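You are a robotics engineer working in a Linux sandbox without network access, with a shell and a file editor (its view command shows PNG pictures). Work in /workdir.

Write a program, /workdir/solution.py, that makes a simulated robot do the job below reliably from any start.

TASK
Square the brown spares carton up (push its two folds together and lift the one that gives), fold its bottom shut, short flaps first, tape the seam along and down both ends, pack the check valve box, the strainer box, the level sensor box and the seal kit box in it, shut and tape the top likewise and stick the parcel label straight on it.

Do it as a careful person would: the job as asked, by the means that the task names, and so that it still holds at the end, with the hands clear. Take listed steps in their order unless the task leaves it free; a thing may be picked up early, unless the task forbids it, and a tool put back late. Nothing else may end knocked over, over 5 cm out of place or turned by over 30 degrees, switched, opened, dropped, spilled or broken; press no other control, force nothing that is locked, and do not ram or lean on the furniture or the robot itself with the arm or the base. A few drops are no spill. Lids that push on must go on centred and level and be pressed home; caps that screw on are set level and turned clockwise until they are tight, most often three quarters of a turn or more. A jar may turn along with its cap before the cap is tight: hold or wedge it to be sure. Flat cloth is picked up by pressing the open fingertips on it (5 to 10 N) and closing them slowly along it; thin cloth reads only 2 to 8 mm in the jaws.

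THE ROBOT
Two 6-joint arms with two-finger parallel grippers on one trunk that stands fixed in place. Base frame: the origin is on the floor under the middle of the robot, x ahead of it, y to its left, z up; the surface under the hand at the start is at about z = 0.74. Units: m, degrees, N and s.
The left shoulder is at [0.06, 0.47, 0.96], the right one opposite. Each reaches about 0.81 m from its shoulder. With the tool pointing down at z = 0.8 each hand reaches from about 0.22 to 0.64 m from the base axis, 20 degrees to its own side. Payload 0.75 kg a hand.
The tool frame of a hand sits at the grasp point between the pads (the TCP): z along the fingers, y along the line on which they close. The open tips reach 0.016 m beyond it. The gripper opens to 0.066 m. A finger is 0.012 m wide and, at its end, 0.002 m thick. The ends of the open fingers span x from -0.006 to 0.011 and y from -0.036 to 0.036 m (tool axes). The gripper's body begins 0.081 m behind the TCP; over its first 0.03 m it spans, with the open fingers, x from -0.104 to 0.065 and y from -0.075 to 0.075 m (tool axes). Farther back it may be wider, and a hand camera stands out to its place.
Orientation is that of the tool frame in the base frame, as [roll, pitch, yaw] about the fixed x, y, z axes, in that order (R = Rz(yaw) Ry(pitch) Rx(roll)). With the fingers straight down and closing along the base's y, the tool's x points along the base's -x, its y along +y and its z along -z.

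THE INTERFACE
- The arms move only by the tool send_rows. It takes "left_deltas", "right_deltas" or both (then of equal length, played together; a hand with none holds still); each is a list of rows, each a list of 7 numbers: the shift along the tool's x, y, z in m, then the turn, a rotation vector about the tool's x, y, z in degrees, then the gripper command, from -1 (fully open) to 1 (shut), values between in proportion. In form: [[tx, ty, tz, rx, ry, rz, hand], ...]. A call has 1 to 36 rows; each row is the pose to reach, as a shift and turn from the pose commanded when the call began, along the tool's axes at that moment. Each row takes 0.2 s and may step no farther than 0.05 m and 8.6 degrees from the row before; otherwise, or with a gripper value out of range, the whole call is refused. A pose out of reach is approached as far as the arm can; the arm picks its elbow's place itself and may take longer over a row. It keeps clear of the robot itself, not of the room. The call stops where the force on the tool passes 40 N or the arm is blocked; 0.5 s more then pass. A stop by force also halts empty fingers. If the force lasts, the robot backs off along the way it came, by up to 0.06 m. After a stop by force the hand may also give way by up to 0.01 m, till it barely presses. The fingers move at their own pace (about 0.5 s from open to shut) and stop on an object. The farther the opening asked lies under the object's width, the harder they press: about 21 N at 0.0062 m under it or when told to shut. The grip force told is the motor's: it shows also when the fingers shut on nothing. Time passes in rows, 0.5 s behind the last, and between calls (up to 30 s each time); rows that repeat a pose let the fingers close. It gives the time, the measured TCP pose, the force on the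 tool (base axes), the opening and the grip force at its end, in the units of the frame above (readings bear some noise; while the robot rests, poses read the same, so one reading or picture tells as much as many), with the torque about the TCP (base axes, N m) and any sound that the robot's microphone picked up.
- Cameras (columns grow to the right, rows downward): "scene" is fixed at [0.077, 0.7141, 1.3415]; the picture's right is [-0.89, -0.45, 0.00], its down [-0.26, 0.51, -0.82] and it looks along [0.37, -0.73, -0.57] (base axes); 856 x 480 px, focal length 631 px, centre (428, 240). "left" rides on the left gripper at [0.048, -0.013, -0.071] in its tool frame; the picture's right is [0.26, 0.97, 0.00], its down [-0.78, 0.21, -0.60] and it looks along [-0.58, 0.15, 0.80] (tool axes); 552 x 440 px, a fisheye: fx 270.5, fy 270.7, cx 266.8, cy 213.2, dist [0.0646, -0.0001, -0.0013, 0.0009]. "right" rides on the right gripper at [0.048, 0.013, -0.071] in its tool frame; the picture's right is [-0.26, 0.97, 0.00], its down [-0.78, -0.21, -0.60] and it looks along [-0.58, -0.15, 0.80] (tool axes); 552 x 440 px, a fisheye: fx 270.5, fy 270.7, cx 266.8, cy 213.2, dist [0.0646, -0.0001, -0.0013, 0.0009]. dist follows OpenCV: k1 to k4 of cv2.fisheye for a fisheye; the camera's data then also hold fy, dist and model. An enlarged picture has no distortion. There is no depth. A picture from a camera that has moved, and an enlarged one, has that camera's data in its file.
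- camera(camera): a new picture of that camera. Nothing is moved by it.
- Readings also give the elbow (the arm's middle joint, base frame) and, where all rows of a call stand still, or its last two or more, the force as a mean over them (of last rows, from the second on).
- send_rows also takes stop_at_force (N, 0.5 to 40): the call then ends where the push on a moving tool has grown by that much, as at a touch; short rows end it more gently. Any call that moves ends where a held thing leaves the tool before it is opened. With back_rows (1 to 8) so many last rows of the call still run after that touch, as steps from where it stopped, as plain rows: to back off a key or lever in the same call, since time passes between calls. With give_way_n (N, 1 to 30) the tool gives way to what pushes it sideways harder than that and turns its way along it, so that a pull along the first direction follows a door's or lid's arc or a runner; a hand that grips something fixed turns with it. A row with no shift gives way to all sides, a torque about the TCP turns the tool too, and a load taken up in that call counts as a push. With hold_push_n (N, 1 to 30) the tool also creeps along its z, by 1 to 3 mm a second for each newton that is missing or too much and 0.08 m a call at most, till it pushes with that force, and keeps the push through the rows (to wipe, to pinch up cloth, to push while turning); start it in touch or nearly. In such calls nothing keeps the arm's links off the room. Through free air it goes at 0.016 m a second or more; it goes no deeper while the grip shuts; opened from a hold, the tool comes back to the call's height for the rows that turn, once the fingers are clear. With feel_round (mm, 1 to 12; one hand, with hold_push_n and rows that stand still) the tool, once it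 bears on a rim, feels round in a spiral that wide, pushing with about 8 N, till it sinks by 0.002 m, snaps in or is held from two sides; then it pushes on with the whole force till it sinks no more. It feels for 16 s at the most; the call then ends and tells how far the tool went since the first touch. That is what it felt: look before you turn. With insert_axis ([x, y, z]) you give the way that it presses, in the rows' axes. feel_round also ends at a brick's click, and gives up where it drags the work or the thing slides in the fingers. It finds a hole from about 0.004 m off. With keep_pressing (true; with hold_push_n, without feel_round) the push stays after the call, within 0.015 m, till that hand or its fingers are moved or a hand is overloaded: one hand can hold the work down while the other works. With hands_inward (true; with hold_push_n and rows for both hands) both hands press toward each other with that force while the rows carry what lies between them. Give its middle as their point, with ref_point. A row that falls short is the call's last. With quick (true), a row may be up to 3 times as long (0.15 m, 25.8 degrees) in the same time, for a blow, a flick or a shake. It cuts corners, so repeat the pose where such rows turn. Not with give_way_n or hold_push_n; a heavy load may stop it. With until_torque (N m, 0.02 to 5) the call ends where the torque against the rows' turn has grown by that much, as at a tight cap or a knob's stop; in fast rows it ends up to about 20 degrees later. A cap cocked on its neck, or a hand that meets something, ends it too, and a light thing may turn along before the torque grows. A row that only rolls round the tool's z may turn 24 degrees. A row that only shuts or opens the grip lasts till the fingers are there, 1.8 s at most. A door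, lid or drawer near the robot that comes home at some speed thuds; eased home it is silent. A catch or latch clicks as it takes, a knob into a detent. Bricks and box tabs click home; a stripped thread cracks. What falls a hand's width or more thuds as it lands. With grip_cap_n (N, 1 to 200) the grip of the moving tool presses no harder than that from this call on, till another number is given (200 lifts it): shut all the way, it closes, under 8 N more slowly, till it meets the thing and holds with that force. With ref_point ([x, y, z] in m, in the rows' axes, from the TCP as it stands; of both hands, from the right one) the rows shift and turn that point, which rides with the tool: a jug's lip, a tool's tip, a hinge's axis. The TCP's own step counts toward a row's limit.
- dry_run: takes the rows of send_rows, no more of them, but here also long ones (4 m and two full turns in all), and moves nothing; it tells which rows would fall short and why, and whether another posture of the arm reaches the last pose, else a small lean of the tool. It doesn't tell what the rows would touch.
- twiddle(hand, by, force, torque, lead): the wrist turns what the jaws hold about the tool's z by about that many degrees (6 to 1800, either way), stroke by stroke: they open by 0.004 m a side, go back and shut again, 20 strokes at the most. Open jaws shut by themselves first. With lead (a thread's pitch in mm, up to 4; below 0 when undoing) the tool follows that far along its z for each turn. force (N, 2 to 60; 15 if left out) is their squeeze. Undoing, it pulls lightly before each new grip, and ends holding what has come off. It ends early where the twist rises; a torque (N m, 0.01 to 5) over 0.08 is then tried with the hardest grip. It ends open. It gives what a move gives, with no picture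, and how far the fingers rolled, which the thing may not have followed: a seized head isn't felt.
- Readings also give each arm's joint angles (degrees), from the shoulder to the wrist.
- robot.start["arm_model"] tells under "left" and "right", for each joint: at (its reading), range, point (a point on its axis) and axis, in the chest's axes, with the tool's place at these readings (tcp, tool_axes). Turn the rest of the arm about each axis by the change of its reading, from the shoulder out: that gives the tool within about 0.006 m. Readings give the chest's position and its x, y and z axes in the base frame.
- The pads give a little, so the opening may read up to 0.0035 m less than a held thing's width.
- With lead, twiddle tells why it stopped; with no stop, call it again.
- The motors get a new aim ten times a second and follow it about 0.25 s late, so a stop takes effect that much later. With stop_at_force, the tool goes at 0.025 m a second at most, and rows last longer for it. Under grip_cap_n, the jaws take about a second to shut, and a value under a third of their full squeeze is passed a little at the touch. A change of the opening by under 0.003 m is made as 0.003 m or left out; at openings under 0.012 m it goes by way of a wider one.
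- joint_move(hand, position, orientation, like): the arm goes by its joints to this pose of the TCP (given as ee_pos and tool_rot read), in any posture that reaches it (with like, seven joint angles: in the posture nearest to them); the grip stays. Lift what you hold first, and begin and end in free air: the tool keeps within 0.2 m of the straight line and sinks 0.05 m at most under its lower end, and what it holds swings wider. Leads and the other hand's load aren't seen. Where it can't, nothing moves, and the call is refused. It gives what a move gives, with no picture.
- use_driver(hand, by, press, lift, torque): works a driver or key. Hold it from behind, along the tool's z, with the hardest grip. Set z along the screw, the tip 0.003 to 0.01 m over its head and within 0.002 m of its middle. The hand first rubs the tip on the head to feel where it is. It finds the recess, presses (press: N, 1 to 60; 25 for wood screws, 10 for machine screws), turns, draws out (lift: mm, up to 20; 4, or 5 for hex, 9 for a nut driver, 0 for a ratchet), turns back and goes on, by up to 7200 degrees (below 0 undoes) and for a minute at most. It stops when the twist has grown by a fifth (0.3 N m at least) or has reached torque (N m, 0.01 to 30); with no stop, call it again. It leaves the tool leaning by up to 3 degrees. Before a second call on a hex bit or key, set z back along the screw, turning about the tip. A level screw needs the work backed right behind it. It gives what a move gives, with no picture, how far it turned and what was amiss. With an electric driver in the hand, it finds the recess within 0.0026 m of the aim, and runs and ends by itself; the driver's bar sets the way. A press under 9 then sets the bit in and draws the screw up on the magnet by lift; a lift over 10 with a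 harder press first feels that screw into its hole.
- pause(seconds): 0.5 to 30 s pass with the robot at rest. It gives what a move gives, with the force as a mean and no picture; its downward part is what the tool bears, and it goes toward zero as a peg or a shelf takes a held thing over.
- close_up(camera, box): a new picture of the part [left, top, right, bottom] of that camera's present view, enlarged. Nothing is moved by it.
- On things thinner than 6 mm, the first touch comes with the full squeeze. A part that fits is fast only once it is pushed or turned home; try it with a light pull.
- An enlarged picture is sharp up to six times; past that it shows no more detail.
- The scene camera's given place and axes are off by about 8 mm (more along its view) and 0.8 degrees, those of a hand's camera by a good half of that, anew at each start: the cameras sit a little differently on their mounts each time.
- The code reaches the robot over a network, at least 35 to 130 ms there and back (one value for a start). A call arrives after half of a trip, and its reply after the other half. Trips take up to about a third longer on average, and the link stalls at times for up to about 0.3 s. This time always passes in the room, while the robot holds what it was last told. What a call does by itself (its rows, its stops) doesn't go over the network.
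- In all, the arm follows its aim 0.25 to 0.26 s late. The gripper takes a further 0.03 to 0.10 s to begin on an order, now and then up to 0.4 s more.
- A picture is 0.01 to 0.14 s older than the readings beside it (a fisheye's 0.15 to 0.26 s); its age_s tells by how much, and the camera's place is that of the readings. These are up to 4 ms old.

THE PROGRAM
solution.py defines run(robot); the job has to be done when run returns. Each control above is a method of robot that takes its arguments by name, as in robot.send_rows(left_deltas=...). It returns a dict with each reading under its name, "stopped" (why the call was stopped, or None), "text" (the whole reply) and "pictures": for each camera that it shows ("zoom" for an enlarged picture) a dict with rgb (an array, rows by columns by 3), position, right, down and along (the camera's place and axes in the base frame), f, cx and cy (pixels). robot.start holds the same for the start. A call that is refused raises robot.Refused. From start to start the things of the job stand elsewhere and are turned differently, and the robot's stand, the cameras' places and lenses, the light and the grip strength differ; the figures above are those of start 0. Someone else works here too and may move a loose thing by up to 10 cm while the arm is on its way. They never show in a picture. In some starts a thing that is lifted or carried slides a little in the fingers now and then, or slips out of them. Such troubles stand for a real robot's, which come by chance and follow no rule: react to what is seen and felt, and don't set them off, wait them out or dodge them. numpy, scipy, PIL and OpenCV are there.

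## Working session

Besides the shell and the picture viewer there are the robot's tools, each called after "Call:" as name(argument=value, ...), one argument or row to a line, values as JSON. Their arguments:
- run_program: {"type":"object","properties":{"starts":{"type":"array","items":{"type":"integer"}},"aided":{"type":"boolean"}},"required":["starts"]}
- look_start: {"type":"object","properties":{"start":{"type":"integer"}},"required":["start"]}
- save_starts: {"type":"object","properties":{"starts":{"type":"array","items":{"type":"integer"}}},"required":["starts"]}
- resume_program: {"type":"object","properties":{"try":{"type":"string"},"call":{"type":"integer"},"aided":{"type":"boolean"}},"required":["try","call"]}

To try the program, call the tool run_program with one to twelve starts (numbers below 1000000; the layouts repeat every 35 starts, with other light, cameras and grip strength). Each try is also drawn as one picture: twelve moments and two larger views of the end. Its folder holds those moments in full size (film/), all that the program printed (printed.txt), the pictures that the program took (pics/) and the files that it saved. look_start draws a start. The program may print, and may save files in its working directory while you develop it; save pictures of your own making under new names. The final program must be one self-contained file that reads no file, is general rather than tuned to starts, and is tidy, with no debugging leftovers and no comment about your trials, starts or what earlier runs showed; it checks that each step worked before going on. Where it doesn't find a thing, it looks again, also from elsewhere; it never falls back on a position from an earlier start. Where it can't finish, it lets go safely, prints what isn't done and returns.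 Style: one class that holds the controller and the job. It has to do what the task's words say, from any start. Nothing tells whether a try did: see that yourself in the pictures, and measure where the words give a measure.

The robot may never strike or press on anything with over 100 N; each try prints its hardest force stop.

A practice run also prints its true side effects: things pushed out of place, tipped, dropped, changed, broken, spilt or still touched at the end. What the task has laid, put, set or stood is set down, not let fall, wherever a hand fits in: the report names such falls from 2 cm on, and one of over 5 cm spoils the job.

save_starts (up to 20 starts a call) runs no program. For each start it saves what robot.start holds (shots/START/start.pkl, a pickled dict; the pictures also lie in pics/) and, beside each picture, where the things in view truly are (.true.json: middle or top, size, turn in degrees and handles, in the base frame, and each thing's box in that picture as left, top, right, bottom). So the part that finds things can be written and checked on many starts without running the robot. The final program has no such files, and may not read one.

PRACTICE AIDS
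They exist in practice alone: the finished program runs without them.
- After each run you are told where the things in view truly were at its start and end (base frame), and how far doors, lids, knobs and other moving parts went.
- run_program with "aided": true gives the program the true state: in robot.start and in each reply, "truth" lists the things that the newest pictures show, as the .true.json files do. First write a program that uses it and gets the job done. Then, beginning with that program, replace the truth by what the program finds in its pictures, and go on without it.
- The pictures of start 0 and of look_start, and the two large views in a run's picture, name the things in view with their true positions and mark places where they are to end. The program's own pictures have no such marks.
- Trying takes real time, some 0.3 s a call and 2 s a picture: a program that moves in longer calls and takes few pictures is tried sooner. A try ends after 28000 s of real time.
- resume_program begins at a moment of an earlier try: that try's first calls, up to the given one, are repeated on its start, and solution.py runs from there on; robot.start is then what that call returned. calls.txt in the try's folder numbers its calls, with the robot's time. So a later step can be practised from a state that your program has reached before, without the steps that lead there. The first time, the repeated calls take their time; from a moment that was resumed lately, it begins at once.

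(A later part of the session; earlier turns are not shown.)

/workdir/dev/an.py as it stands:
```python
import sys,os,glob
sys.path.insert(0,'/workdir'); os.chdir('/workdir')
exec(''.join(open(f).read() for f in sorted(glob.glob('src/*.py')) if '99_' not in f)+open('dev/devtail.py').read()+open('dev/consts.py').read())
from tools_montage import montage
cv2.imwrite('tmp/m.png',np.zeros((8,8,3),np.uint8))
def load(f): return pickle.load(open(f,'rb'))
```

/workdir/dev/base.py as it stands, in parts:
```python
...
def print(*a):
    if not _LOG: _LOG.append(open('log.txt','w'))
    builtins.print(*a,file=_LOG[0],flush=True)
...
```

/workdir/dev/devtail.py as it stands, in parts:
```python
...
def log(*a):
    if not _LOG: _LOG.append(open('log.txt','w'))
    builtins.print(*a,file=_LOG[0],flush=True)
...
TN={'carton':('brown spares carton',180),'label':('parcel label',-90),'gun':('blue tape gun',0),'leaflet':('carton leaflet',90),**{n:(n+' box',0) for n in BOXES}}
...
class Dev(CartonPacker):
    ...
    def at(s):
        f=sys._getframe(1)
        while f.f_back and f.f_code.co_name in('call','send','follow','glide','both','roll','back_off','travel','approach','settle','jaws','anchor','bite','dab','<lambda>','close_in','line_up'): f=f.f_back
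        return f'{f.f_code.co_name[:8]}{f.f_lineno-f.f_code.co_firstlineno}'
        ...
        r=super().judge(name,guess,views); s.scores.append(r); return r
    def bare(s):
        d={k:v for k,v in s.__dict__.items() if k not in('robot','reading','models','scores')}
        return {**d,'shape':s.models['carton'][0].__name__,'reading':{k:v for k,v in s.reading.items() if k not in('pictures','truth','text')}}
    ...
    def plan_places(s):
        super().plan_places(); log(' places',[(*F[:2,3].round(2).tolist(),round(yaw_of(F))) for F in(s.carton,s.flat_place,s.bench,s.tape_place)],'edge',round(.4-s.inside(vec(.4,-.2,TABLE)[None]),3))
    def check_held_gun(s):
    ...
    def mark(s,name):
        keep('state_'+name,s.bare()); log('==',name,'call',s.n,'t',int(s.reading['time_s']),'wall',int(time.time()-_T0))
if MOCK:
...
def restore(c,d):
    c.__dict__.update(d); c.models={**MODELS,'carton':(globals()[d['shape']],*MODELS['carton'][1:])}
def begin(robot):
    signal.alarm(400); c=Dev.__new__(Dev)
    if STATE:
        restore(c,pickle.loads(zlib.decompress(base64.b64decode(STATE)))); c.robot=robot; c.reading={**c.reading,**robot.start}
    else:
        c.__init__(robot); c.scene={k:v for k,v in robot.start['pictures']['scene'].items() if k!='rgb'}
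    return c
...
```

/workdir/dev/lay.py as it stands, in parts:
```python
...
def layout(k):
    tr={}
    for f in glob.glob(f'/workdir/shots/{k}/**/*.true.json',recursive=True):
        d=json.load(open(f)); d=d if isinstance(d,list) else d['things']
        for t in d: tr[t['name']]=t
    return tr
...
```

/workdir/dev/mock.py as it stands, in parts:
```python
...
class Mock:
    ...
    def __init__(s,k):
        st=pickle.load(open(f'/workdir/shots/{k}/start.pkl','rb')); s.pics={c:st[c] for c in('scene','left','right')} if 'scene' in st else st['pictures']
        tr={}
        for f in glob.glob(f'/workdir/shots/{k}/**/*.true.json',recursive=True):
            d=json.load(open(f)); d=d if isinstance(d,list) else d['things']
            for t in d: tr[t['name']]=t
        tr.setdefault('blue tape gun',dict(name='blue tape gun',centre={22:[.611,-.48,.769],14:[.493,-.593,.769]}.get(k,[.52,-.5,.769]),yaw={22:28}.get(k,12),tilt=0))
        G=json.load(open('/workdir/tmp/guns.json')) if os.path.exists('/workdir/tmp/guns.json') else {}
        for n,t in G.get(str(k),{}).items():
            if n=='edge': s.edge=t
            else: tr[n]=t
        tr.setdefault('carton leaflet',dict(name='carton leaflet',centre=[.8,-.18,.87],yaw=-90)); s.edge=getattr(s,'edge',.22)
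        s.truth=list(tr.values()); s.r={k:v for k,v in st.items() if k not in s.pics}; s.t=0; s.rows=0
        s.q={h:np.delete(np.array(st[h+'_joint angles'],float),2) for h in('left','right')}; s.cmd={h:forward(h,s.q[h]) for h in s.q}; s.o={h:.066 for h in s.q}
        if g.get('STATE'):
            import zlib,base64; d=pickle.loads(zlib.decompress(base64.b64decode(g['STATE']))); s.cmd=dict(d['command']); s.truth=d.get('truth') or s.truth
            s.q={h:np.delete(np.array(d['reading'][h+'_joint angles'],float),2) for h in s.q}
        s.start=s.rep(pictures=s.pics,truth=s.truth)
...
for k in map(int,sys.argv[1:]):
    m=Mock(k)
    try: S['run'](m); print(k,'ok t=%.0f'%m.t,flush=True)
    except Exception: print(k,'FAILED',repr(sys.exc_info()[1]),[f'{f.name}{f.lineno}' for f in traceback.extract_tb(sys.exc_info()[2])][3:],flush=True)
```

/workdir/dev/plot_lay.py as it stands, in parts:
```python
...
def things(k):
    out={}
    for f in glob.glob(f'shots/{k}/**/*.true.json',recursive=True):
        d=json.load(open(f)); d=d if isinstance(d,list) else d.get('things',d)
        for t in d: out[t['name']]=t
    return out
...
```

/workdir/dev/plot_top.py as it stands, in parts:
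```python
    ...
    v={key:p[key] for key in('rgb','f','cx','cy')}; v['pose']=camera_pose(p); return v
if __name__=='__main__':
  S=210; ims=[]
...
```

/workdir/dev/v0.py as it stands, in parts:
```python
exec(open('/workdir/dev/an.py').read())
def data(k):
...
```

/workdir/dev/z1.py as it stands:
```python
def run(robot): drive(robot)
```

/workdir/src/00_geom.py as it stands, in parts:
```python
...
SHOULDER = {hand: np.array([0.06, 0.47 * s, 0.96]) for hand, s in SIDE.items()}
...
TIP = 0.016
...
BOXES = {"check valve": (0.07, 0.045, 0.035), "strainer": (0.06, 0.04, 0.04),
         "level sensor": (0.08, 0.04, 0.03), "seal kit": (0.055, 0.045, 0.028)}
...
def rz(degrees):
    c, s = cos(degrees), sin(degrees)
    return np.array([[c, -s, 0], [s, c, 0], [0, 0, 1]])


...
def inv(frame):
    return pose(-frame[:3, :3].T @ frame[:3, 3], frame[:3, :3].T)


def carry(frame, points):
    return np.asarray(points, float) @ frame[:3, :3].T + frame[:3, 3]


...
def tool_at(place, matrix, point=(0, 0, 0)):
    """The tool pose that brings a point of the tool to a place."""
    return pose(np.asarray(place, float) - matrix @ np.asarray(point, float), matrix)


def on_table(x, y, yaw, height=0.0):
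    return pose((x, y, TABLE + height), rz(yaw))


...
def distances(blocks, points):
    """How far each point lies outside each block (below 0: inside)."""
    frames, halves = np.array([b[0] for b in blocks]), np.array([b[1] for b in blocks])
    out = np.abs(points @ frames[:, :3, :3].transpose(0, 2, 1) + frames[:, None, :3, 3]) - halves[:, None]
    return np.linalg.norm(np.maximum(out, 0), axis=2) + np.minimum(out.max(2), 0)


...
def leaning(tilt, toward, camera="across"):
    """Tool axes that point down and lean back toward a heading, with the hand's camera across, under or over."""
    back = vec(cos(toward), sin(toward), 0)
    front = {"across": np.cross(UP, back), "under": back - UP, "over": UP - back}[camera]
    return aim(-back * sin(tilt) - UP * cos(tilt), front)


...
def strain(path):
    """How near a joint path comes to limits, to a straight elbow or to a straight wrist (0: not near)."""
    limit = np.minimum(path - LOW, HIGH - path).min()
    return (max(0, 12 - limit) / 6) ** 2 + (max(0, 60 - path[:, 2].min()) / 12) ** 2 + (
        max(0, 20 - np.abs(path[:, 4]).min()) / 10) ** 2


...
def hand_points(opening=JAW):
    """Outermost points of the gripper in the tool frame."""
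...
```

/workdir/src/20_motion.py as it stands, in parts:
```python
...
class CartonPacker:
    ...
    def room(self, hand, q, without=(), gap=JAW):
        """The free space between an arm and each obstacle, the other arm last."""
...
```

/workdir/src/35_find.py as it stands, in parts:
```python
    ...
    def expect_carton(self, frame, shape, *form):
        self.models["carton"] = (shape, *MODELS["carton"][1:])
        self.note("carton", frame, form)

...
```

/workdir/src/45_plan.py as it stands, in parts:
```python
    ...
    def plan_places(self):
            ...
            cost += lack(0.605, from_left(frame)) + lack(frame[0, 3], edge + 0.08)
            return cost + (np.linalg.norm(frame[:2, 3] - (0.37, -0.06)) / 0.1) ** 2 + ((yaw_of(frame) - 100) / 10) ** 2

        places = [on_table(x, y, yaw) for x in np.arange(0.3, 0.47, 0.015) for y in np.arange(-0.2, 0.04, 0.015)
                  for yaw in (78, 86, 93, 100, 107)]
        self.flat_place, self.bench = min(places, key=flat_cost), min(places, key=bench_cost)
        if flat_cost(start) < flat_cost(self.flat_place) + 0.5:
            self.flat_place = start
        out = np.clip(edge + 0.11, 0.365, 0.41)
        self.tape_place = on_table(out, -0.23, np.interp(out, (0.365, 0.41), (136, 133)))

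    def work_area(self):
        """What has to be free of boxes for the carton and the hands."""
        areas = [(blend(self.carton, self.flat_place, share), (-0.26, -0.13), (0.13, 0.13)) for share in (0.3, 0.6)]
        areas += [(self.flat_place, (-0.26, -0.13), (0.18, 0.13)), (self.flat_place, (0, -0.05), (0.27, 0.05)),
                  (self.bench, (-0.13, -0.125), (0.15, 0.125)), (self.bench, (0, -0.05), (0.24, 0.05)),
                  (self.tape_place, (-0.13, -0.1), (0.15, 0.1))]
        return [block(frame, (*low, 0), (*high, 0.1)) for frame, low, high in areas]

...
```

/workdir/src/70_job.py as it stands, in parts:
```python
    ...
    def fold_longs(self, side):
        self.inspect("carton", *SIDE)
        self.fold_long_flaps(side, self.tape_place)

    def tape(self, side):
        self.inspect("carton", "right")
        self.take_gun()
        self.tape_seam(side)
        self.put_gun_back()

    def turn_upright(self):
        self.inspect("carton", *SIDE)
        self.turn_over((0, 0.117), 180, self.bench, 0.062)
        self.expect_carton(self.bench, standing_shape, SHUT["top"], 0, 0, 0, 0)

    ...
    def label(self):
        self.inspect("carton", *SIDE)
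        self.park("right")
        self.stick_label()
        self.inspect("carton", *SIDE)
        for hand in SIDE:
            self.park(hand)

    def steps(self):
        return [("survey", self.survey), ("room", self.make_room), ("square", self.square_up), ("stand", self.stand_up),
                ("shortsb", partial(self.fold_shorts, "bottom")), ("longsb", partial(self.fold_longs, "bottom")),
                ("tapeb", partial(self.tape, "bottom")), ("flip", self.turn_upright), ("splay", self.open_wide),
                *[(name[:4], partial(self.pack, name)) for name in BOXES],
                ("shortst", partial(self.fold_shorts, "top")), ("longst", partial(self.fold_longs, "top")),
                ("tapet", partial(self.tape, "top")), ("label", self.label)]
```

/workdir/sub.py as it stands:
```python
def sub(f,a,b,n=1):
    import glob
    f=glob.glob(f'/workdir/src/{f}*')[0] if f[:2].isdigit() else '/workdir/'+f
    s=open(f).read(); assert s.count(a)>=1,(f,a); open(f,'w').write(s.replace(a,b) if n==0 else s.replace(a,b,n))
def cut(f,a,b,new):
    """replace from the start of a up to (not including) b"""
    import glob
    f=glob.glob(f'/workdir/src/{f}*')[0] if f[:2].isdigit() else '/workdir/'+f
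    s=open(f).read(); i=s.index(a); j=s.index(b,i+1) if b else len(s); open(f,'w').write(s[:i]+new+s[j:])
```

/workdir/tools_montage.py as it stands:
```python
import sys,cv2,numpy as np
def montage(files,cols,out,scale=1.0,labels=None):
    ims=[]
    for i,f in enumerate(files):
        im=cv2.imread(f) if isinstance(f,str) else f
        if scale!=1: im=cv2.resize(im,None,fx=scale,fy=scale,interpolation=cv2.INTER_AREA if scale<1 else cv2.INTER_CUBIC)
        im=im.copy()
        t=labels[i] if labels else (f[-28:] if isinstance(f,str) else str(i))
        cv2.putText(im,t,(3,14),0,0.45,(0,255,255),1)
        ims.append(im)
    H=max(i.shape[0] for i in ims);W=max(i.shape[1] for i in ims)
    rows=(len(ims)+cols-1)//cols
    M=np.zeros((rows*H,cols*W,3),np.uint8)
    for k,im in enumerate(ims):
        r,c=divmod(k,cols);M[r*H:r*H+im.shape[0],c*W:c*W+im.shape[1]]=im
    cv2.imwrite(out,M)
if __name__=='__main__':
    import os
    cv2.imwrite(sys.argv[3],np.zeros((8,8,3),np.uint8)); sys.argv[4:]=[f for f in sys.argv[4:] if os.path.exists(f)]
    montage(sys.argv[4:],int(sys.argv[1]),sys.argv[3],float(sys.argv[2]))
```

```bash
cd /workdir && cat > dev/z2.py <<'E'
import copy
def run(robot):
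    c=begin(robot); steps=dict(c.steps()); side=os.environ['SIDE']
    for n in('survey','room','square','stand','shortsb'): steps[n]()
    if side=='top': c.expect_carton(c.bench,standing_shape,.1,0,-40,-43,83)
    d=copy.deepcopy(c.bare()); r=copy.deepcopy((robot.q,robot.cmd)); F=Dev.follow; W={}
    def follow(s,paths,*a,**k):
        for h,p in paths.items(): x=strain(np.array(p)); W[h]=max(W.get(h,(0,'')),(round(x,1),s.at()))
        return F(s,paths,*a,**k)
    Dev.follow=follow
    for x in(.365,.39,.41,.435):
      for y in ((-.16,-.18,-.2,-.22) if side=='bottom' else (-.19,-.21,-.23)):
        o=f'{x} {y}'
        for yaw in(122,129,136):
            restore(c,copy.deepcopy(d)); robot.q,robot.cmd=copy.deepcopy(r); c.tape_place=on_table(x,y,yaw); W.clear()
            try:
                c.fold_longs(side); c.tape(side); c.turn_upright() if side=='bottom' else c.label(); o+=' | '+' '.join(f'{a} {b}' for a,b in W.values())
            except Trouble as e: o+=' | X '+str(e)[4:9]+[f'{f.name}' for f in traceback.extract_tb(sys.exc_info()[2])][2]
        builtins.print(o,flush=True)
E
sed -i "s/'close_in','line_up')/'close_in','line_up','follow')/" dev/devtail.py
export OMP_NUM_THREADS=1; ./mk dev/z2.py && (M=1 SIDE=top timeout 500 python3 dev/mock.py 34 > tmp/a.txt &) ; SIDE=bottom timeout 500 python3 dev/mock.py 34; sleep 5; cat tmp/a.txt
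```

```text
0.365 -0.16 | X righttape_seam | 3.4 turn_ove26 2.7 put_gun_2 | 3.6 turn_ove26 2.7 put_gun_2
0.365 -0.18 | 3.6 turn_ove26 2.7 put_gun_2 | 3.2 turn_ove26 2.7 put_gun_2 | 3.7 turn_ove26 2.7 put_gun_2
  mock: unreachable right [ 0.177 -0.373  1.233]
  mock: unreachable right [ 0.154 -0.392  1.248]
  mock: unreachable right [ 0.174 -0.396  1.258]
  mock: unreachable right [ 0.192 -0.403  1.269]
0.365 -0.2 | 3.6 turn_ove26 2.7 put_gun_2 | 3.4 turn_ove26 2.7 put_gun_2 | 5.1 fold_lon29 2.7 put_gun_2
0.365 -0.22 | 1.3 fold_lon29 2.7 put_gun_2 | 5.7 fold_lon29 2.7 put_gun_2 | 10.0 fold_lon29 2.7 put_gun_2
0.39 -0.16 | 0.1 turn_ove32 9.6 tape_sea54 | 3.5 turn_ove26 2.7 put_gun_2 | X rightturn_over
0.39 -0.18 | 0.2 turn_ove31 2.7 put_gun_2 | 3.9 turn_ove26 2.7 put_gun_2 | X rightturn_over
0.39 -0.2 | 1.1 tape_sea62 2.7 put_gun_2 | 3.4 turn_ove26 2.7 put_gun_2 | X rightfold_long_flaps
0.39 -0.22 | 3.8 tape_sea62 2.7 put_gun_2 | 5.1 fold_lon29 2.7 put_gun_2 | X left fold_long_flaps
0.41 -0.16 | 0.1 tape_sea62 8.3 tape_sea54 | 3.2 turn_ove26 3.4 look_at6 | X left fold_long_flaps
0.41 -0.18 | 1.0 tape_sea62 2.7 put_gun_2 | 3.9 turn_ove26 4.2 look_at6 | X left fold_long_flaps
0.41 -0.2 | 3.3 tape_sea62 2.7 put_gun_2 | 4.1 turn_ove26 2.7 put_gun_2 | X left fold_long_flaps
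0.41 -0.22 | X left tape_seam | 7.6 fold_lon29 2.9 turn_ove26 | X left fold_long_flaps
0.435 -0.16 | 1.4 tape_sea62 7.5 tape_sea54 | X rightturn_over | X left fold_long_flaps
0.435 -0.18 | 4.1 tape_sea62 3.6 look_at6 | X rightturn_over | X left fold_long_flaps
0.435 -0.2 | X left tape_seam | X rightturn_over | X left fold_long_flaps
0.435 -0.22 | X left tape_seam | X left fold_long_flaps | X left fold_long_flaps
34 ok t=9330
0.365 -0.19 | 3.3 fold_lon29 2.7 put_gun_2 | 3.7 fold_lon29 2.7 put_gun_2 | 3.4 fold_lon29 2.7 put_gun_2
0.365 -0.21 | 3.2 fold_lon14 2.7 put_gun_2 | 3.2 fold_lon14 2.7 put_gun_2 | 3.9 fold_lon29 2.7 put_gun_2
0.365 -0.23 | 3.3 fold_lon29 2.7 put_gun_2 | 3.7 fold_lon29 2.7 put_gun_2 | 6.3 fold_lon29 2.7 put_gun_2
0.39 -0.19 | 3.5 fold_lon29 2.7 tape_sea54 | 3.8 fold_lon29 2.7 put_gun_2 | 3.4 fold_lon29 2.7 put_gun_2
0.39 -0.21 | 3.4 fold_lon29 2.7 put_gun_2 | 3.4 fold_lon29 2.7 put_gun_2 | 4.9 fold_lon29 2.7 put_gun_2
0.39 -0.23 | 4.0 fold_lon29 2.7 put_gun_2 | 4.8 fold_lon29 2.7 put_gun_2 | 7.2 fold_lon29 2.7 put_gun_2
0.41 -0.19 | 3.7 look_at6 2.7 put_gun_2 | 3.7 fold_lon29 2.7 put_gun_2 | 3.8 fold_lon29 2.7 put_gun_2
0.41 -0.21 | 3.9 fold_lon29 2.7 put_gun_2 | 3.6 fold_lon29 2.7 put_gun_2 | 4.4 fold_lon29 2.7 put_gun_2
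0.41 -0.23 | 7.9 tape_sea62 2.7 put_gun_2 | 5.6 fold_lon29 2.7 put_gun_2 | 10.7 fold_lon29 2.7 put_gun_2
0.435 -0.19 | 3.7 stick_la19 2.7 put_gun_2 | 4.1 fold_lon29 2.7 put_gun_2 | 3.4 fold_lon29 2.7 put_gun_2
0.435 -0.21 | 9.5 tape_sea62 2.7 put_gun_2 | 5.1 fold_lon29 2.7 put_gun_2 | 7.0 fold_lon29 3.7 tape_sea42
0.435 -0.23 | X left tape_seam | 8.8 fold_lon29 2.7 put_gun_2 | X left fold_long_flaps
34 ok t=10313
```

```bash
cd /workdir && python3 - <<'E'
from sub import *
cut('45','        out = np.clip(edge','\n    def work_area','''        out = np.clip(edge + 0.11, 0.385, 0.41)
        self.tape_places = {"bottom": on_table(out, -0.187, 125), "top": on_table(out, -0.213, 128)}
''')
sub('45','''(self.tape_place, (-0.13, -0.1), (0.15, 0.1))]''','''(self.tape_places["bottom"], (-0.15, -0.11), (0.15, 0.1))]''')
sub('70','self.tape_place)','self.tape_places[side])')
sub('dev/devtail.py',',s.tape_place)',')')
sub('dev/devtail.py',"    def bare(s):","""    def follow(s,paths,*a,**k):
        if MOCK:
            for h,p in paths.items():
                x=strain(np.array(p)); R=np.array([s.room(h,q,('carton','arm'),s.gap[h]) for q in p[::-3]]).min(0); N=[n for n in s.blocks if n!='carton']
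                if x>5: log(' strain',h,s.at(),round(x,1),p[-1].round())
                bad=[f'{n} {1000*r:.0f}' for n,r in zip(N,R) if r<.002 and n!='table' and not(s.at()[:4] in('take','drag') and n in(*BOXES,'gun')) and not(s.at()[:5]=='stick' and n=='label')]
                if bad: log(' touch',h,s.at(),bad)
        return super().follow(paths,*a,**k)
    def bare(s):""")
sub('dev/devtail.py',"log('==',name,","MOCK or log('==',name,")
sub('dev/mock.py',"    m=Mock(k)\n","    m=Mock(k); g['log']('START',k)\n")
E
export OMP_NUM_THREADS=1; ./mk dev/z1.py && (M=1 timeout 500 python3 dev/mock.py 0 2 4 8 11 18 > tmp/a.txt &) ; timeout 500 python3 dev/mock.py 19 21 27 31 33 34; sleep 5; cat tmp/a.txt; cat tmp/mock1/log.txt tmp/mock/log.txt | uniq | cut -c1-120
```

```text
19 FAILED Trouble('the left hand cannot work at [0.382 0.016 0.825]') ['make_room1660', 'slide_flat1211', 'line_up904', 'close_in1090', 'approach902', 'approach887']
21 FAILED Trouble('the right hand cannot work at [ 0.388 -0.491  0.985]') ['tape1677', 'take_gun1499', 'close_in1090', '<lambda>1499', 'approach887']
27 ok t=1070
31 ok t=1092
33 FAILED Trouble('the right hand cannot work at [ 0.44  -0.558  0.985]') ['tape1677', 'take_gun1499', 'close_in1090', '<lambda>1499', 'approach887']
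34 ok t=1077
0 ok t=1084
2 ok t=1121
4 FAILED Trouble('the left hand cannot work at [0.337 0.031 0.825]') ['make_room1660', 'slide_flat1211', 'line_up904', 'close_in1090', 'approach902', 'approach887']
8 ok t=1060
11 ok t=1107
START 0
 strain left overview5 7.5 [ 32.  39.  27.   0. 114.  32.]
 strain left varied_v13 6.2 [72. 41. 67. -7. 47. 45.]
 places [(0.31, -0.12, 105), (0.32, -0.05, 93), (0.36, -0.05, 100)] edge 0.19
 touch right square_u21 ['gun -11']
 touch right square_u22 ['gun -11']
 touch right square_u23 ['gun -18']
 touch right square_u25 ['gun -18']
 touch right square_u26 ['gun -16']
 touch right square_u27 ['gun -11']
 touch right square_u28 ['gun -1']
 touch right turn_ove27 ['gun -23']
 touch right turn_ove28 ['gun -23']
 touch right turn_ove29 ['gun -23']
 touch right turn_ove30 ['gun -19']
 touch right turn_ove31 ['gun -1']
 touch right fold_lon14 ['leaflet -31']
 touch right fold_lon15 ['leaflet -31']
 touch left fold_lon16 ['stand -1']
 touch right fold_lon16 ['leaflet -26']
 touch left fold_lon17 ['stand -1']
 touch right fold_lon17 ['leaflet -0']
 touch left fold_lon18 ['stand -1']
 touch right fold_lon18 ['leaflet -0']
 touch left fold_lon19 ['stand -4']
 touch right fold_lon19 ['leaflet -0']
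 touch right tape_sea54 ['stand -13']
 touch right tape_sea56 ['stand -13']
 touch right tape_sea57 ['stand -12']
 touch right tape_sea57 ['stand -10']
 touch right tape_sea58 ['stand -11']
 touch right tape_sea59 ['stand -3']
START 2
 strain left overview5 7.5 [ 32.  39.  27.   0. 114.  32.]
 strain left varied_v13 5.1 [ 75.  11. 102. -15.  35.  54.]
 places [(0.38, -0.16, 112), (0.36, -0.02, 93), (0.36, -0.05, 100)] edge 0.27
 touch right square_u21 ['gun -13']
 touch right square_u22 ['gun -13']
 touch right square_u23 ['gun -26']
 touch right square_u25 ['gun -22']
 touch right square_u26 ['gun -22']
 touch right square_u28 ['gun -12']
 touch right turn_ove27 ['gun -16']
 touch right turn_ove28 ['gun -16']
 touch right turn_ove29 ['gun -12']
 touch right turn_ove30 ['gun -12']
 touch left fold_lon16 ['stand -1']
 touch left fold_lon17 ['stand -1']
 touch left fold_lon18 ['stand -1']
 touch left fold_lon19 ['stand -4']
 touch right tape_sea54 ['stand -13']
 touch right tape_sea56 ['stand -13']
 touch right tape_sea57 ['stand -12']
 touch right tape_sea57 ['stand -10']
 touch right tape_sea58 ['stand -11']
 touch right tape_sea59 ['stand -3']
START 4
 strain left overview5 7.5 [ 32.  39.  27.   0. 114.  32.]
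 strain left varied_v13 5.6 [ 32.  17. 100.  72.  51.  49.]
 places [(0.5, -0.11, 69), (0.36, -0.03, 93), (0.36, -0.05, 100)] edge 0.265
START 8
 strain left overview5 7.5 [ 32.  39.  27.   0. 114.  32.]
 strain left varied_v13 7.5 [ 33.  11. 131.  95.  47. -46.]
 places [(0.45, -0.1, 75), (0.36, -0.12, 93), (0.36, -0.05, 100)] edge 0.22
 touch right square_u21 ['gun -11']
 touch right square_u22 ['gun -11']
 touch right square_u23 ['gun -11']
 touch right square_u25 ['gun -11']
 touch right square_u26 ['gun -9']
 touch right square_u27 ['gun -4']
 touch left fold_lon16 ['stand -1']
 touch left fold_lon17 ['stand -1']
 touch left fold_lon18 ['stand -1']
 touch left fold_lon19 ['stand -4']
 touch right tape_sea54 ['stand -13']
 touch right tape_sea56 ['stand -13']
 touch right tape_sea57 ['stand -12']
 touch right tape_sea57 ['stand -10']
 touch right tape_sea58 ['stand -11']
 touch right tape_sea59 ['stand -3']
START 11
 strain left overview5 7.5 [ 32.  39.  27.   0. 114.  32.]
 strain left varied_v13 5.9 [ 67.  37.  73.  -4.  46. 100.]
 places [(0.36, -0.05, 101), (0.38, -0.03, 93), (0.36, -0.05, 100)] edge 0.27
 touch left drag_box14 ['label 1']
 touch right square_u21 ['gun -11']
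 touch right square_u22 ['gun -11']
 touch right square_u23 ['gun -26']
 touch right square_u25 ['gun -22']
 touch right square_u26 ['gun -19']
 touch right square_u27 ['gun -18']
 touch right square_u28 ['gun -7']
 touch right turn_ove27 ['gun -12']
 touch right turn_ove28 ['gun -12']
 touch right turn_ove29 ['gun -12']
 touch right turn_ove30 ['gun -12']
 touch left fold_lon16 ['stand -1']
 touch left fold_lon17 ['stand -1']
 touch left fold_lon18 ['stand -1']
 touch left fold_lon19 ['stand -4']
 touch right tape_sea54 ['stand -13']
 touch right tape_sea56 ['stand -13']
 touch right tape_sea57 ['stand -12']
 touch right tape_sea57 ['stand -10']
 touch right tape_sea58 ['stand -11']
 touch right tape_sea59 ['stand -3']
START 18
 strain left overview5 7.5 [ 32.  39.  27.   0. 114.  32.]
 strain left varied_v13 5.9 [ 33.  38.  82.  65.  73. -26.]
 places [(0.33, -0.2, 90), (0.42, -0.06, 78), (0.3, -0.08, 107)] edge 0.22
 touch left slide_fl13 ['label -15']
 touch left slide_fl14 ['label -15']
 touch left square_u21 ['label -30']
 touch right square_u21 ['gun -8']
 touch left square_u22 ['label -30']
 touch right square_u22 ['gun -8']
 touch left square_u22 ['label -30']
 touch left square_u23 ['label -34']
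 touch right square_u23 ['gun -8']
 touch left square_u25 ['label -36']
 touch right square_u25 ['gun -8']
 touch left square_u26 ['label -37']
 touch right square_u26 ['gun -10']
 touch left square_u27 ['label -31']
 touch left square_u28 ['label -31']
 touch right square_u28 ['gun -0']
 touch left square_u33 ['label -29']
START 19
 strain left overview5 7.5 [ 32.  39.  27.   0. 114.  32.]
 strain left varied_v13 7.5 [32. 23. 89. 69. 52. 53.]
 places [(0.51, -0.12, 90), (0.41, -0.05, 93), (0.41, -0.02, 100)] edge 0.32
START 21
 strain left overview5 7.5 [ 32.  39.  27.   0. 114.  32.]
 strain left varied_v13 6.1 [41. 33. 74. 45. 49. 78.]
 places [(0.49, -0.06, 89), (0.36, 0.01, 93), (0.36, -0.05, 100)] edge 0.22
 touch right square_u21 ['gun -11']
 touch right square_u22 ['gun -11']
 touch right square_u23 ['gun -23']
 touch right square_u25 ['gun -22']
 touch right square_u26 ['gun -19']
 touch right square_u28 ['gun -4']
START 27
 strain left overview5 7.5 [ 32.  39.  27.   0. 114.  32.]
 strain left varied_v13 5.8 [ 79.  32.  93. -60.  38.  62.]
 places [(0.45, -0.12, 75), (0.32, -0.05, 93), (0.36, -0.05, 100)] edge 0.21
 touch left slide_fl10 ['label -6']
 touch left slide_fl11 ['label -6']
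 touch left slide_fl12 ['label -15']
 touch left slide_fl13 ['label -22']
 touch right square_u21 ['gun -11']
 touch right square_u22 ['gun -11']
 touch right square_u23 ['gun -11']
 touch right square_u25 ['gun -11']
 touch right square_u26 ['gun -12']
 touch right square_u27 ['gun -8']
 touch right turn_ove27 ['gun -23']
 touch right turn_ove28 ['gun -23']
 touch right turn_ove29 ['gun -19']
 touch right turn_ove30 ['gun -12']
 touch right turn_ove31 ['gun 1']
 touch left fold_lon16 ['stand -1']
 touch left fold_lon17 ['stand -1']
 touch left fold_lon18 ['stand -1']
 touch left fold_lon19 ['stand -4']
 touch right tape_sea54 ['stand -13']
 touch right tape_sea56 ['stand -13']
 touch right tape_sea57 ['stand -12']
 touch right tape_sea57 ['stand -10']
 touch right tape_sea58 ['stand -11']
 touch right tape_sea59 ['stand -3']
START 31
 strain left overview5 7.5 [ 32.  39.  27.   0. 114.  32.]
 strain left varied_v13 7.5 [ 75.  14.  97. -14.  36.  54.]
 places [(0.41, -0.18, 90), (0.36, -0.09, 93), (0.36, -0.05, 100)] edge 0.22
 touch right square_u21 ['gun -11']
 touch right square_u22 ['gun -11']
 touch right square_u23 ['gun -26']
 touch right square_u25 ['gun -22']
 touch right square_u26 ['gun -20']
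 touch right square_u27 ['gun -20']
 touch right square_u28 ['gun -9']
 strain left take_box12 5.2 [   6.   62.   34.   16.  110. -148.]
 touch left fold_lon16 ['stand -1']
 touch left fold_lon17 ['stand -1']
 touch left fold_lon18 ['stand -1']
 touch left fold_lon19 ['stand -4']
 touch right tape_sea54 ['stand -13']
 touch right tape_sea56 ['stand -13']
 touch right tape_sea57 ['stand -12']
 touch right tape_sea57 ['stand -10']
 touch right tape_sea58 ['stand -11']
 touch right tape_sea59 ['stand -3']
START 33
 strain left overview5 7.5 [ 32.  39.  27.   0. 114.  32.]
 strain left varied_v13 6.4 [ 35.  24.  86.  67.  51. 118.]
 places [(0.4, -0.14, 81), (0.33, -0.06, 107), (0.34, -0.05, 100)] edge 0.22
 touch left drag_box11 ['label -19']
 touch left drag_box12 ['label -19']
 touch left drag_box13 ['label -34']
 touch left drag_box14 ['label -34']
 touch left drag_box15 ['label -8']
 touch left drag_box10 ['label -17']
 touch left drag_box11 ['label -25']
 touch left drag_box12 ['label -25']
 touch left drag_box13 ['label -34']
 touch left drag_box14 ['label -35']
 touch left drag_box15 ['label -25']
 touch left drag_box10 ['label -2']
 touch left drag_box11 ['label -30']
 touch left drag_box12 ['label -30']
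 touch left drag_box13 ['label -30']
 touch left drag_box14 ['label -28']
 touch left take_box14 ['label -20']
 touch left take_box15 ['label -20']
 touch left take_box16 ['label -20']
 touch left take_box17 ['label -15']
 touch left take_box18 ['label -15']
 touch left take_box24 ['label -4']
 touch left move_box9 ['label -9']
 touch right square_u21 ['gun -11']
 touch right square_u22 ['gun -11']
 touch right square_u23 ['gun -19']
 touch right square_u25 ['gun -19']
 touch right square_u26 ['gun -17']
 touch right square_u27 ['gun -12']
 touch right square_u28 ['gun -3']
START 34
 strain left overview5 7.5 [ 32.  39.  27.   0. 114.  32.]
 strain left varied_v13 7.5 [ 24.  13. 128.  87.  52. -44.]
 places [(0.47, -0.07, 79), (0.41, 0.03, 93), (0.36, -0.05, 100)] edge 0.27
 touch right square_u21 ['gun -12']
 touch right square_u22 ['gun -12']
 touch right square_u23 ['gun -26']
 touch right square_u25 ['gun -22']
 touch right square_u26 ['gun -22']
 touch right square_u28 ['gun -11']
 touch right turn_ove27 ['gun -21']
 touch right turn_ove28 ['gun -21']
 touch right turn_ove29 ['gun -14']
 touch right turn_ove30 ['gun -12']
 touch right turn_ove31 ['gun 1']
 touch right fold_lon14 ['leaflet -33']
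 touch right fold_lon15 ['leaflet -33']
 touch left fold_lon16 ['stand -1']
 touch right fold_lon16 ['leaflet -26']
 touch left fold_lon17 ['stand -1']
 touch right fold_lon17 ['leaflet -0']
 touch left fold_lon18 ['stand -1']
 touch right fold_lon18 ['leaflet -0']
 touch left fold_lon19 ['stand -4']
 touch right fold_lon19 ['leaflet -0']
 touch right tape_sea54 ['stand -13']
 touch right tape_sea56 ['stand -13']
 touch right tape_sea57 ['stand -12']
 touch right tape_sea57 ['stand -10']
 touch right tape_sea58 ['stand -11']
 touch right tape_sea59 ['stand -3']
```

```bash
cd /workdir && cat > dev/plot_plan.py <<'E'
# top view of layouts: python3 dev/plot_plan.py K...
exec(open('/workdir/dev/an.py').read()); import json
from dev.lay import layout
G=json.load(open('tmp/guns.json'))
def plot(k,extra=()):
    tr={**layout(k),**G.get(str(k),{})}; im=np.full((330,560,3),255,np.uint8); P=lambda p:np.int32(np.column_stack([(0.5-p[:,1])*450,(0.88-p[:,0])*450]))
    def rect(F,a,b,c,d,col,t=1): cv2.polylines(im,[P(carry(F,[(a,b,0),(c,b,0),(c,d,0),(a,d,0)]))],True,col,t)
    for n,(tn,dy) in TN.items():
        if tn not in tr: continue
        t=tr[tn]; F=on_table(*t['centre'][:2],t['yaw']+dy)
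        if n=='carton': rect(F,-.26,-.123,.11,.123,(60,120,180))
        elif n=='label': rect(F,-.084,-.059,.022,.059,(0,0,0),2); rect(F,-.057,-.038,.057,.038,(90,90,90))
        elif n=='gun': rect(F,-.153,-.027,-.03,-.007,(255,0,0)); rect(F,-.016,-.043,.09,.062,(0,128,255)); rect(F,.09,-.063,.154,-.03,(0,128,255))
        elif n=='leaflet': rect(F,-.0965,-.21,.0965,.21,(150,150,150))
        else: s=np.array(BOXES[n])/2; rect(F,-s[0],-s[1],s[0],s[1],(0,140,0),2)
    e=tr.get('edge'); 
    if e: cv2.line(im,*P(np.array([(e,.5),(e,-.8)])).tolist(),(0,0,0))
    for F,a in extra: rect(F,*a,(0,0,255))
    cv2.circle(im,P(SHOULDER['left'][None])[0].tolist(),int(.7*450),(200,200,200)); cv2.putText(im,str(k),(5,20),0,.7,(0,0,0),2); return im
if __name__=='__main__':
    ims=[plot(int(k)) for k in sys.argv[1:]]; ims+=[ims[0]*0]*(-len(ims)%3); cv2.imwrite('tmp/m.png',np.vstack([np.hstack(ims[i:i+3]) for i in range(0,len(ims),3)]))
E
python3 dev/plot_plan.py 2 11 16 18 33 27 8 21 31; cat tmp/guns.json | python3 -c "
import json,sys
for k,v in json.load(sys.stdin).items(): print(k,v['blue tape gun']['centre'],v['blue tape gun']['yaw'],end='; ')"
```

```text
0 [0.444, -0.491, 0.769] 32.0; 2 [0.46, -0.481, 0.769] 12.0; 4 [0.463, -0.496, 0.769] 10.0; 8 [0.464, -0.593, 0.769] 28.0; 11 [0.525, -0.488, 0.769] 13.0; 18 [0.504, -0.525, 0.769] 8.0; 19 [0.529, -0.516, 0.769] 10.0; 21 [0.429, -0.466, 0.769] 10.0; 27 [0.512, -0.464, 0.769] 28.0; 31 [0.429, -0.566, 0.769] 10.0; 33 [0.488, -0.552, 0.769] -14.0; 34 [0.47, -0.457, 0.769] -6.0; 
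```

View /workdir/tmp/m.png

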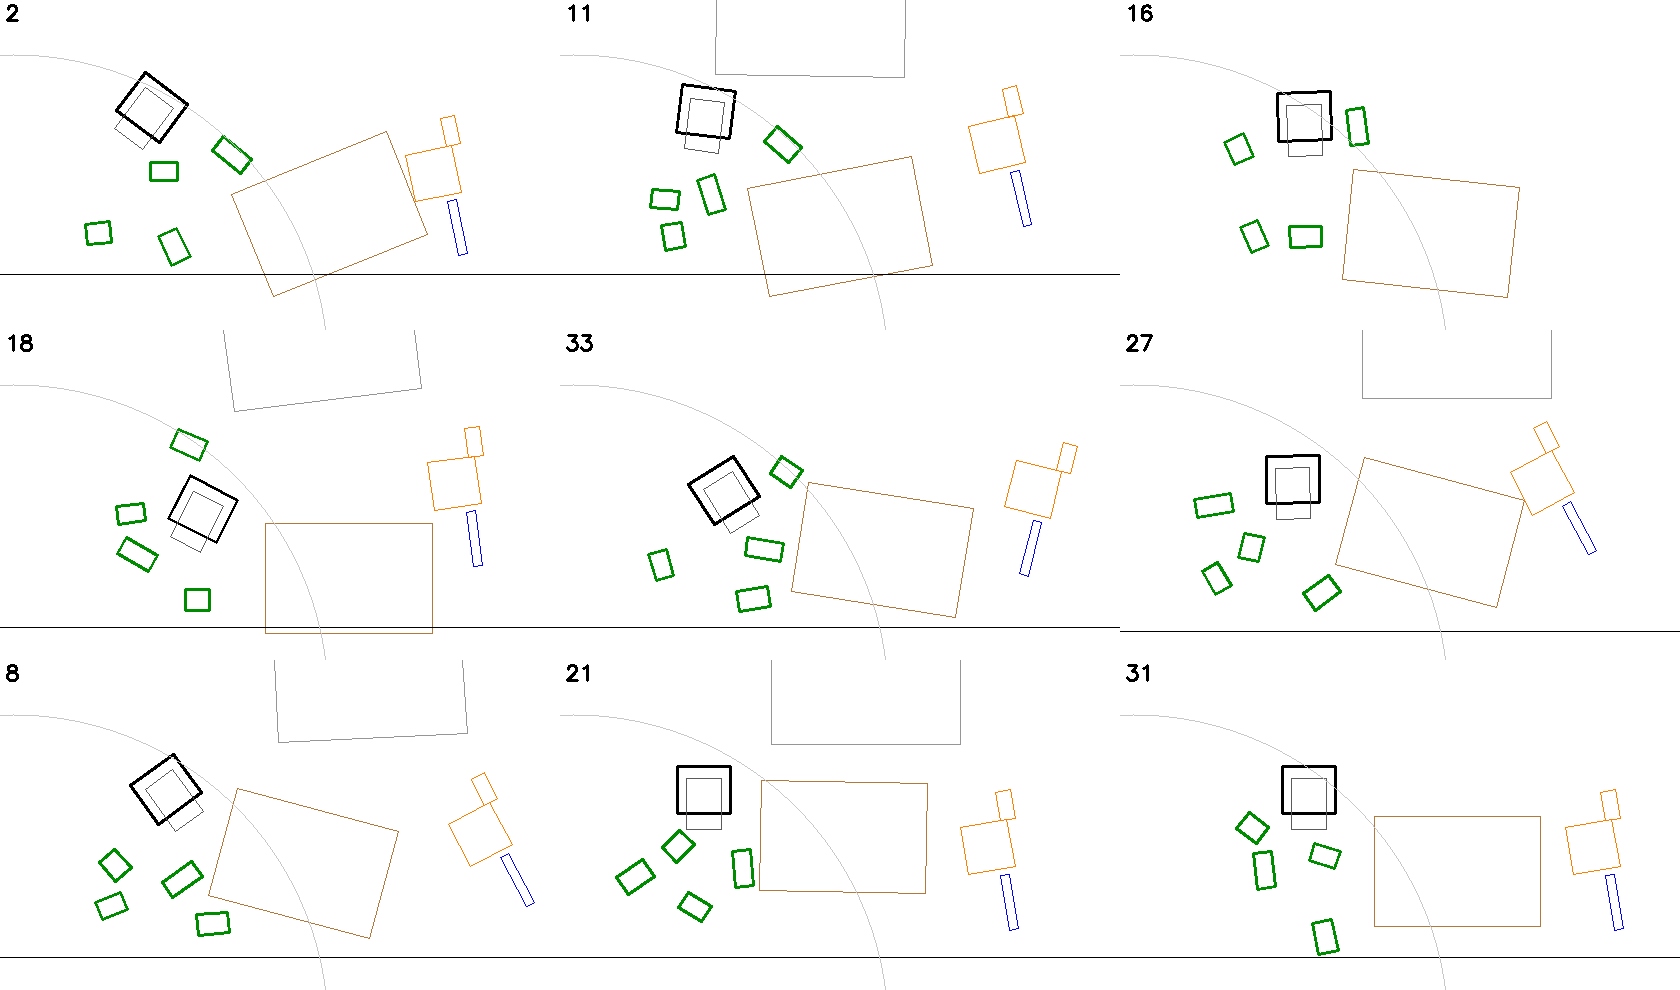

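```bash
cd /workdir && cat > dev/z3.py <<'E'
def run(robot):
    c=begin(robot); steps=dict(c.steps())
    for n in('survey','room'): steps[n]()
    print(c.carton,c.things['gun'],c.blocks['gun'])
    T=c.carton @ tool_at((-.28,0,.02), leaning(40, 180) @ rz(180), (0, 0.033, TIP)); P=carry(T,hand_points()); d=distances([c.blocks['gun']],P)[0]
    print(P[d.argsort()[:4]],hand_points()[d.argsort()[:4]],np.sort(d)[:4]); print(carry(inv(c.carton),P)[P[:,2].argsort()].round(3)[:24].tolist())
E
export OMP_NUM_THREADS=1; ./mk dev/z3.py && python3 dev/mock.py 2
```

```text
[[-0.0523 -0.9986  0.      0.36  ]
 [ 0.9986 -0.0523  0.     -0.02  ]
 [ 0.      0.      1.      0.74  ]
 [ 0.      0.      0.      1.    ]] [[ 0.9781 -0.2079  0.      0.46  ]
 [ 0.2079  0.9781  0.     -0.481 ]
 [ 0.      0.      1.      0.769 ]
 [ 0.      0.      0.      1.    ]] (array([[ 0.9781,  0.2079,  0.    , -0.3499],
       [-0.2079,  0.9781,  0.    ,  0.5661],
       [ 0.    ,  0.    ,  1.    , -0.768 ],
       [ 0.    ,  0.    ,  0.    ,  1.    ]]), array([0.154, 0.063, 0.026]))
[[ 0.4071 -0.4413  0.7626]
 [ 0.408  -0.4586  0.7833]
 [ 0.3581 -0.4612  0.7833]
 [ 0.3572 -0.4439  0.7626]] [[-0.025 -0.075 -0.078]
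 [-0.025 -0.075 -0.105]
 [ 0.025 -0.075 -0.105]
 [ 0.025 -0.075 -0.078]] [-0.0131 -0.0107 -0.0107 -0.0053]
[[-0.332, -0.006, -0.024], [-0.332, 0.008, -0.024], [-0.364, -0.018, -0.004], [-0.364, 0.018, -0.004], [-0.356, 0.018, 0.003], [-0.356, -0.018, 0.003], [-0.4, 0.028, 0.016], [-0.4, -0.031, 0.016], [-0.278, 0.008, 0.021], [-0.278, -0.006, 0.021], [-0.423, -0.025, 0.023], [-0.423, 0.025, 0.023], [-0.383, 0.028, 0.03], [-0.383, -0.031, 0.03], [-0.441, -0.025, 0.043], [-0.441, 0.025, 0.043], [-0.38, 0.065, 0.049], [-0.38, 0.04, 0.049], [-0.301, 0.018, 0.05], [-0.301, -0.018, 0.05], [-0.292, 0.018, 0.057], [-0.292, -0.018, 0.057], [-0.389, -0.06, 0.064], [-0.389, -0.115, 0.064]]
2 ok t=208
```

```bash
cd /workdir && sed -n 1,47p dev/x6.py | cut -c1-220; grep -n "def leaning" -A6 old/*/00_geom.py | head -20
```

```text
MOCK=__name__=='<run_path>'
def stand_truth(c):
    t=thing(c.truth,'brown spares carton'); w=[x['now'] for x in c.truth if x['name'].endswith(('left wall','right wall'))]; th=w[0] if w else 90
    R=rz(t['yaw']+180); return pose(vec(*t['centre'][:2],TABLE)+R@vec(-.075*cos(th),-.075*sin(th),0),R)
def grab(c):
    t=thing(c.truth,'brown spares carton'); C=pose((*t['centre'][:2],TABLE),rz(t['yaw'])); ex,ey=C[:3,0],C[:3,1]; mid=carry(C,(.0,0,.14))
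    def tip(hand,x,z,a):
        s=SIDE[hand]; R=aim(s*ex*sin(a)-UP*cos(a),-ey)
        return tool_at(carry(C,(x,-.032,z)),R,(0,0,.016))
    L=lambda x,z,a: tip('left',x,z,a); R=lambda x,z,a: tip('right',x,z,a)
    c.glide([L(-.17,.15,50),L(-.14,.1,55)],[R(.17,.2,45),R(.14,.1,90)],grips={'right':-1},rest=1); c.settle('left','right')
    c.glide(L(-.118,.1,55),R(.118,.1,90),step=.005,rest=1)
    c.glide(L(-.104,.1,55),R(.103,.1,90),step=.003,rest=1); c.show('squeeze'); peek(c,'squeeze',mid,250)
    A=pose(carry(C,(0,-.032,.1)),C[:3,:3]); l0=inv(A)@c.aimed('left'); r0=inv(A)@c.aimed('right')
    goal=pose((.41,-.122,0),rz(-98))
    def both(share,z,roll):
        B=blend(A,goal,share); B[2,3]=TABLE+z
        return B@l0,B@pose(matrix=rx(-roll))@r0
    def go(*W,**k): c.glide([w[0] for w in W],[w[1] for w in W],**k)
    for w in ((0,.13,0),(0,.2,0),(0,.2,45),(0,.2,90),(.5,.2,90),(1,.2,90)):
        go(both(*w),step=.01,twist=5,rest=1); c.show(w); peek(c,'roll',mid,250)
        assert MOCK or thing(c.truth,'brown spares carton')['centre'][2]>.75
    go(both(1,.163,90),step=.008,twist=4,rest=1); c.show('set'); peek(c,'set',mid,250)
    ex=goal[:3,0]
    c.glide(shifted(c.aimed('left'),-ex*.05),shifted(c.aimed('right'),ex*.05),step=.008,rest=1); peek(c,'free',mid,250)
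    c.K=stand_truth(c) if thing(c.truth,'brown spares carton')['tilt']>80 else pose((.385,-.118,TABLE),rz(82)); log(c.K); c.mark('free')
def shorts(c):
    K=c.K; X,Y=K[:3,0],K[:3,1]; mid=carry(K,(0,0,.17)); H=.168
    def tip(hand,a,r,t,off=.002):
        s=SIDE[hand]; R=aim(-s*X*sin(t)-UP*cos(t),UP-s*X)
        return tool_at(carry(K,(s*(.11-r*sin(a)+off*cos(a)),0,H+r*cos(a)+off*sin(a))),R,(.007*np.clip((100-t-a)/10,-1,1),0,.016))
    def go(W,**k): c.glide([tip('left',*w) for w in W],[tip('right',*w) for w in W],**k)
    c.glide(shifted(c.aimed('left'),UP*.05),shifted(c.aimed('right'),UP*.06),grips={'left':1,'right':1})
    c.swing(*[inverse(h,tip(h,0,.055,55,.06),c.goal[h]) for h in SIDE]); go([(0,.055,55,.015)],rest=1); c.settle('left','right'); peek(c,'pre',mid,200)
    tilt=lambda a: np.interp(a,[0,60,130,150],[55,50,30,22])
    last=0
    for most,hold in ((90,0),(90,10),(110,0),(125,0),(140,0)):
        go([(a,.055,tilt(a)) for a in np.arange(last,most+1,5)],rest=1); peek(c,f'f{most}',mid,200); c.show(most)
        if hold: c.call('pause',seconds=hold)
        go([(a,.055,tilt(a)) for a in np.arange(most,most-71,-10)],rest=1); peek(c,f'r{most}',mid,200); last=most-70
        c.mark(f'r{most}')
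def run(robot):
    c=begin(robot); grab(c); shorts(c)
old/src_0345/00_geom.py:160:def leaning(tilt, toward, camera="across"):
old/src_0345/00_geom.py-161-    """Tool axes that point down and lean back toward a heading, with the hand's camera across, under or over."""
old/src_0345/00_geom.py-162-    back = vec(cos(toward), sin(toward), 0)
old/src_0345/00_geom.py-163-    front = {"across": np.cross(UP, back), "under": back - UP, "over": UP - back}[camera]
old/src_0345/00_geom.py-164-    return aim(-back * sin(tilt) - UP * cos(tilt), front)
old/src_0345/00_geom.py-165-
old/src_0345/00_geom.py-166-
--
old/src_0410/00_geom.py:165:def leaning(tilt, toward, camera="across"):
old/src_0410/00_geom.py-166-    """Tool axes that point down and lean back toward a heading, with the hand's camera across, under or over."""
old/src_0410/00_geom.py-167-    back = vec(cos(toward), sin(toward), 0)
old/src_0410/00_geom.py-168-    front = {"across": np.cross(UP, back), "under": back - UP, "over": UP - back}[camera]
old/src_0410/00_geom.py-169-    return aim(-back * sin(tilt) - UP * cos(tilt), front)
old/src_0410/00_geom.py-170-
old/src_0410/00_geom.py-171-
```

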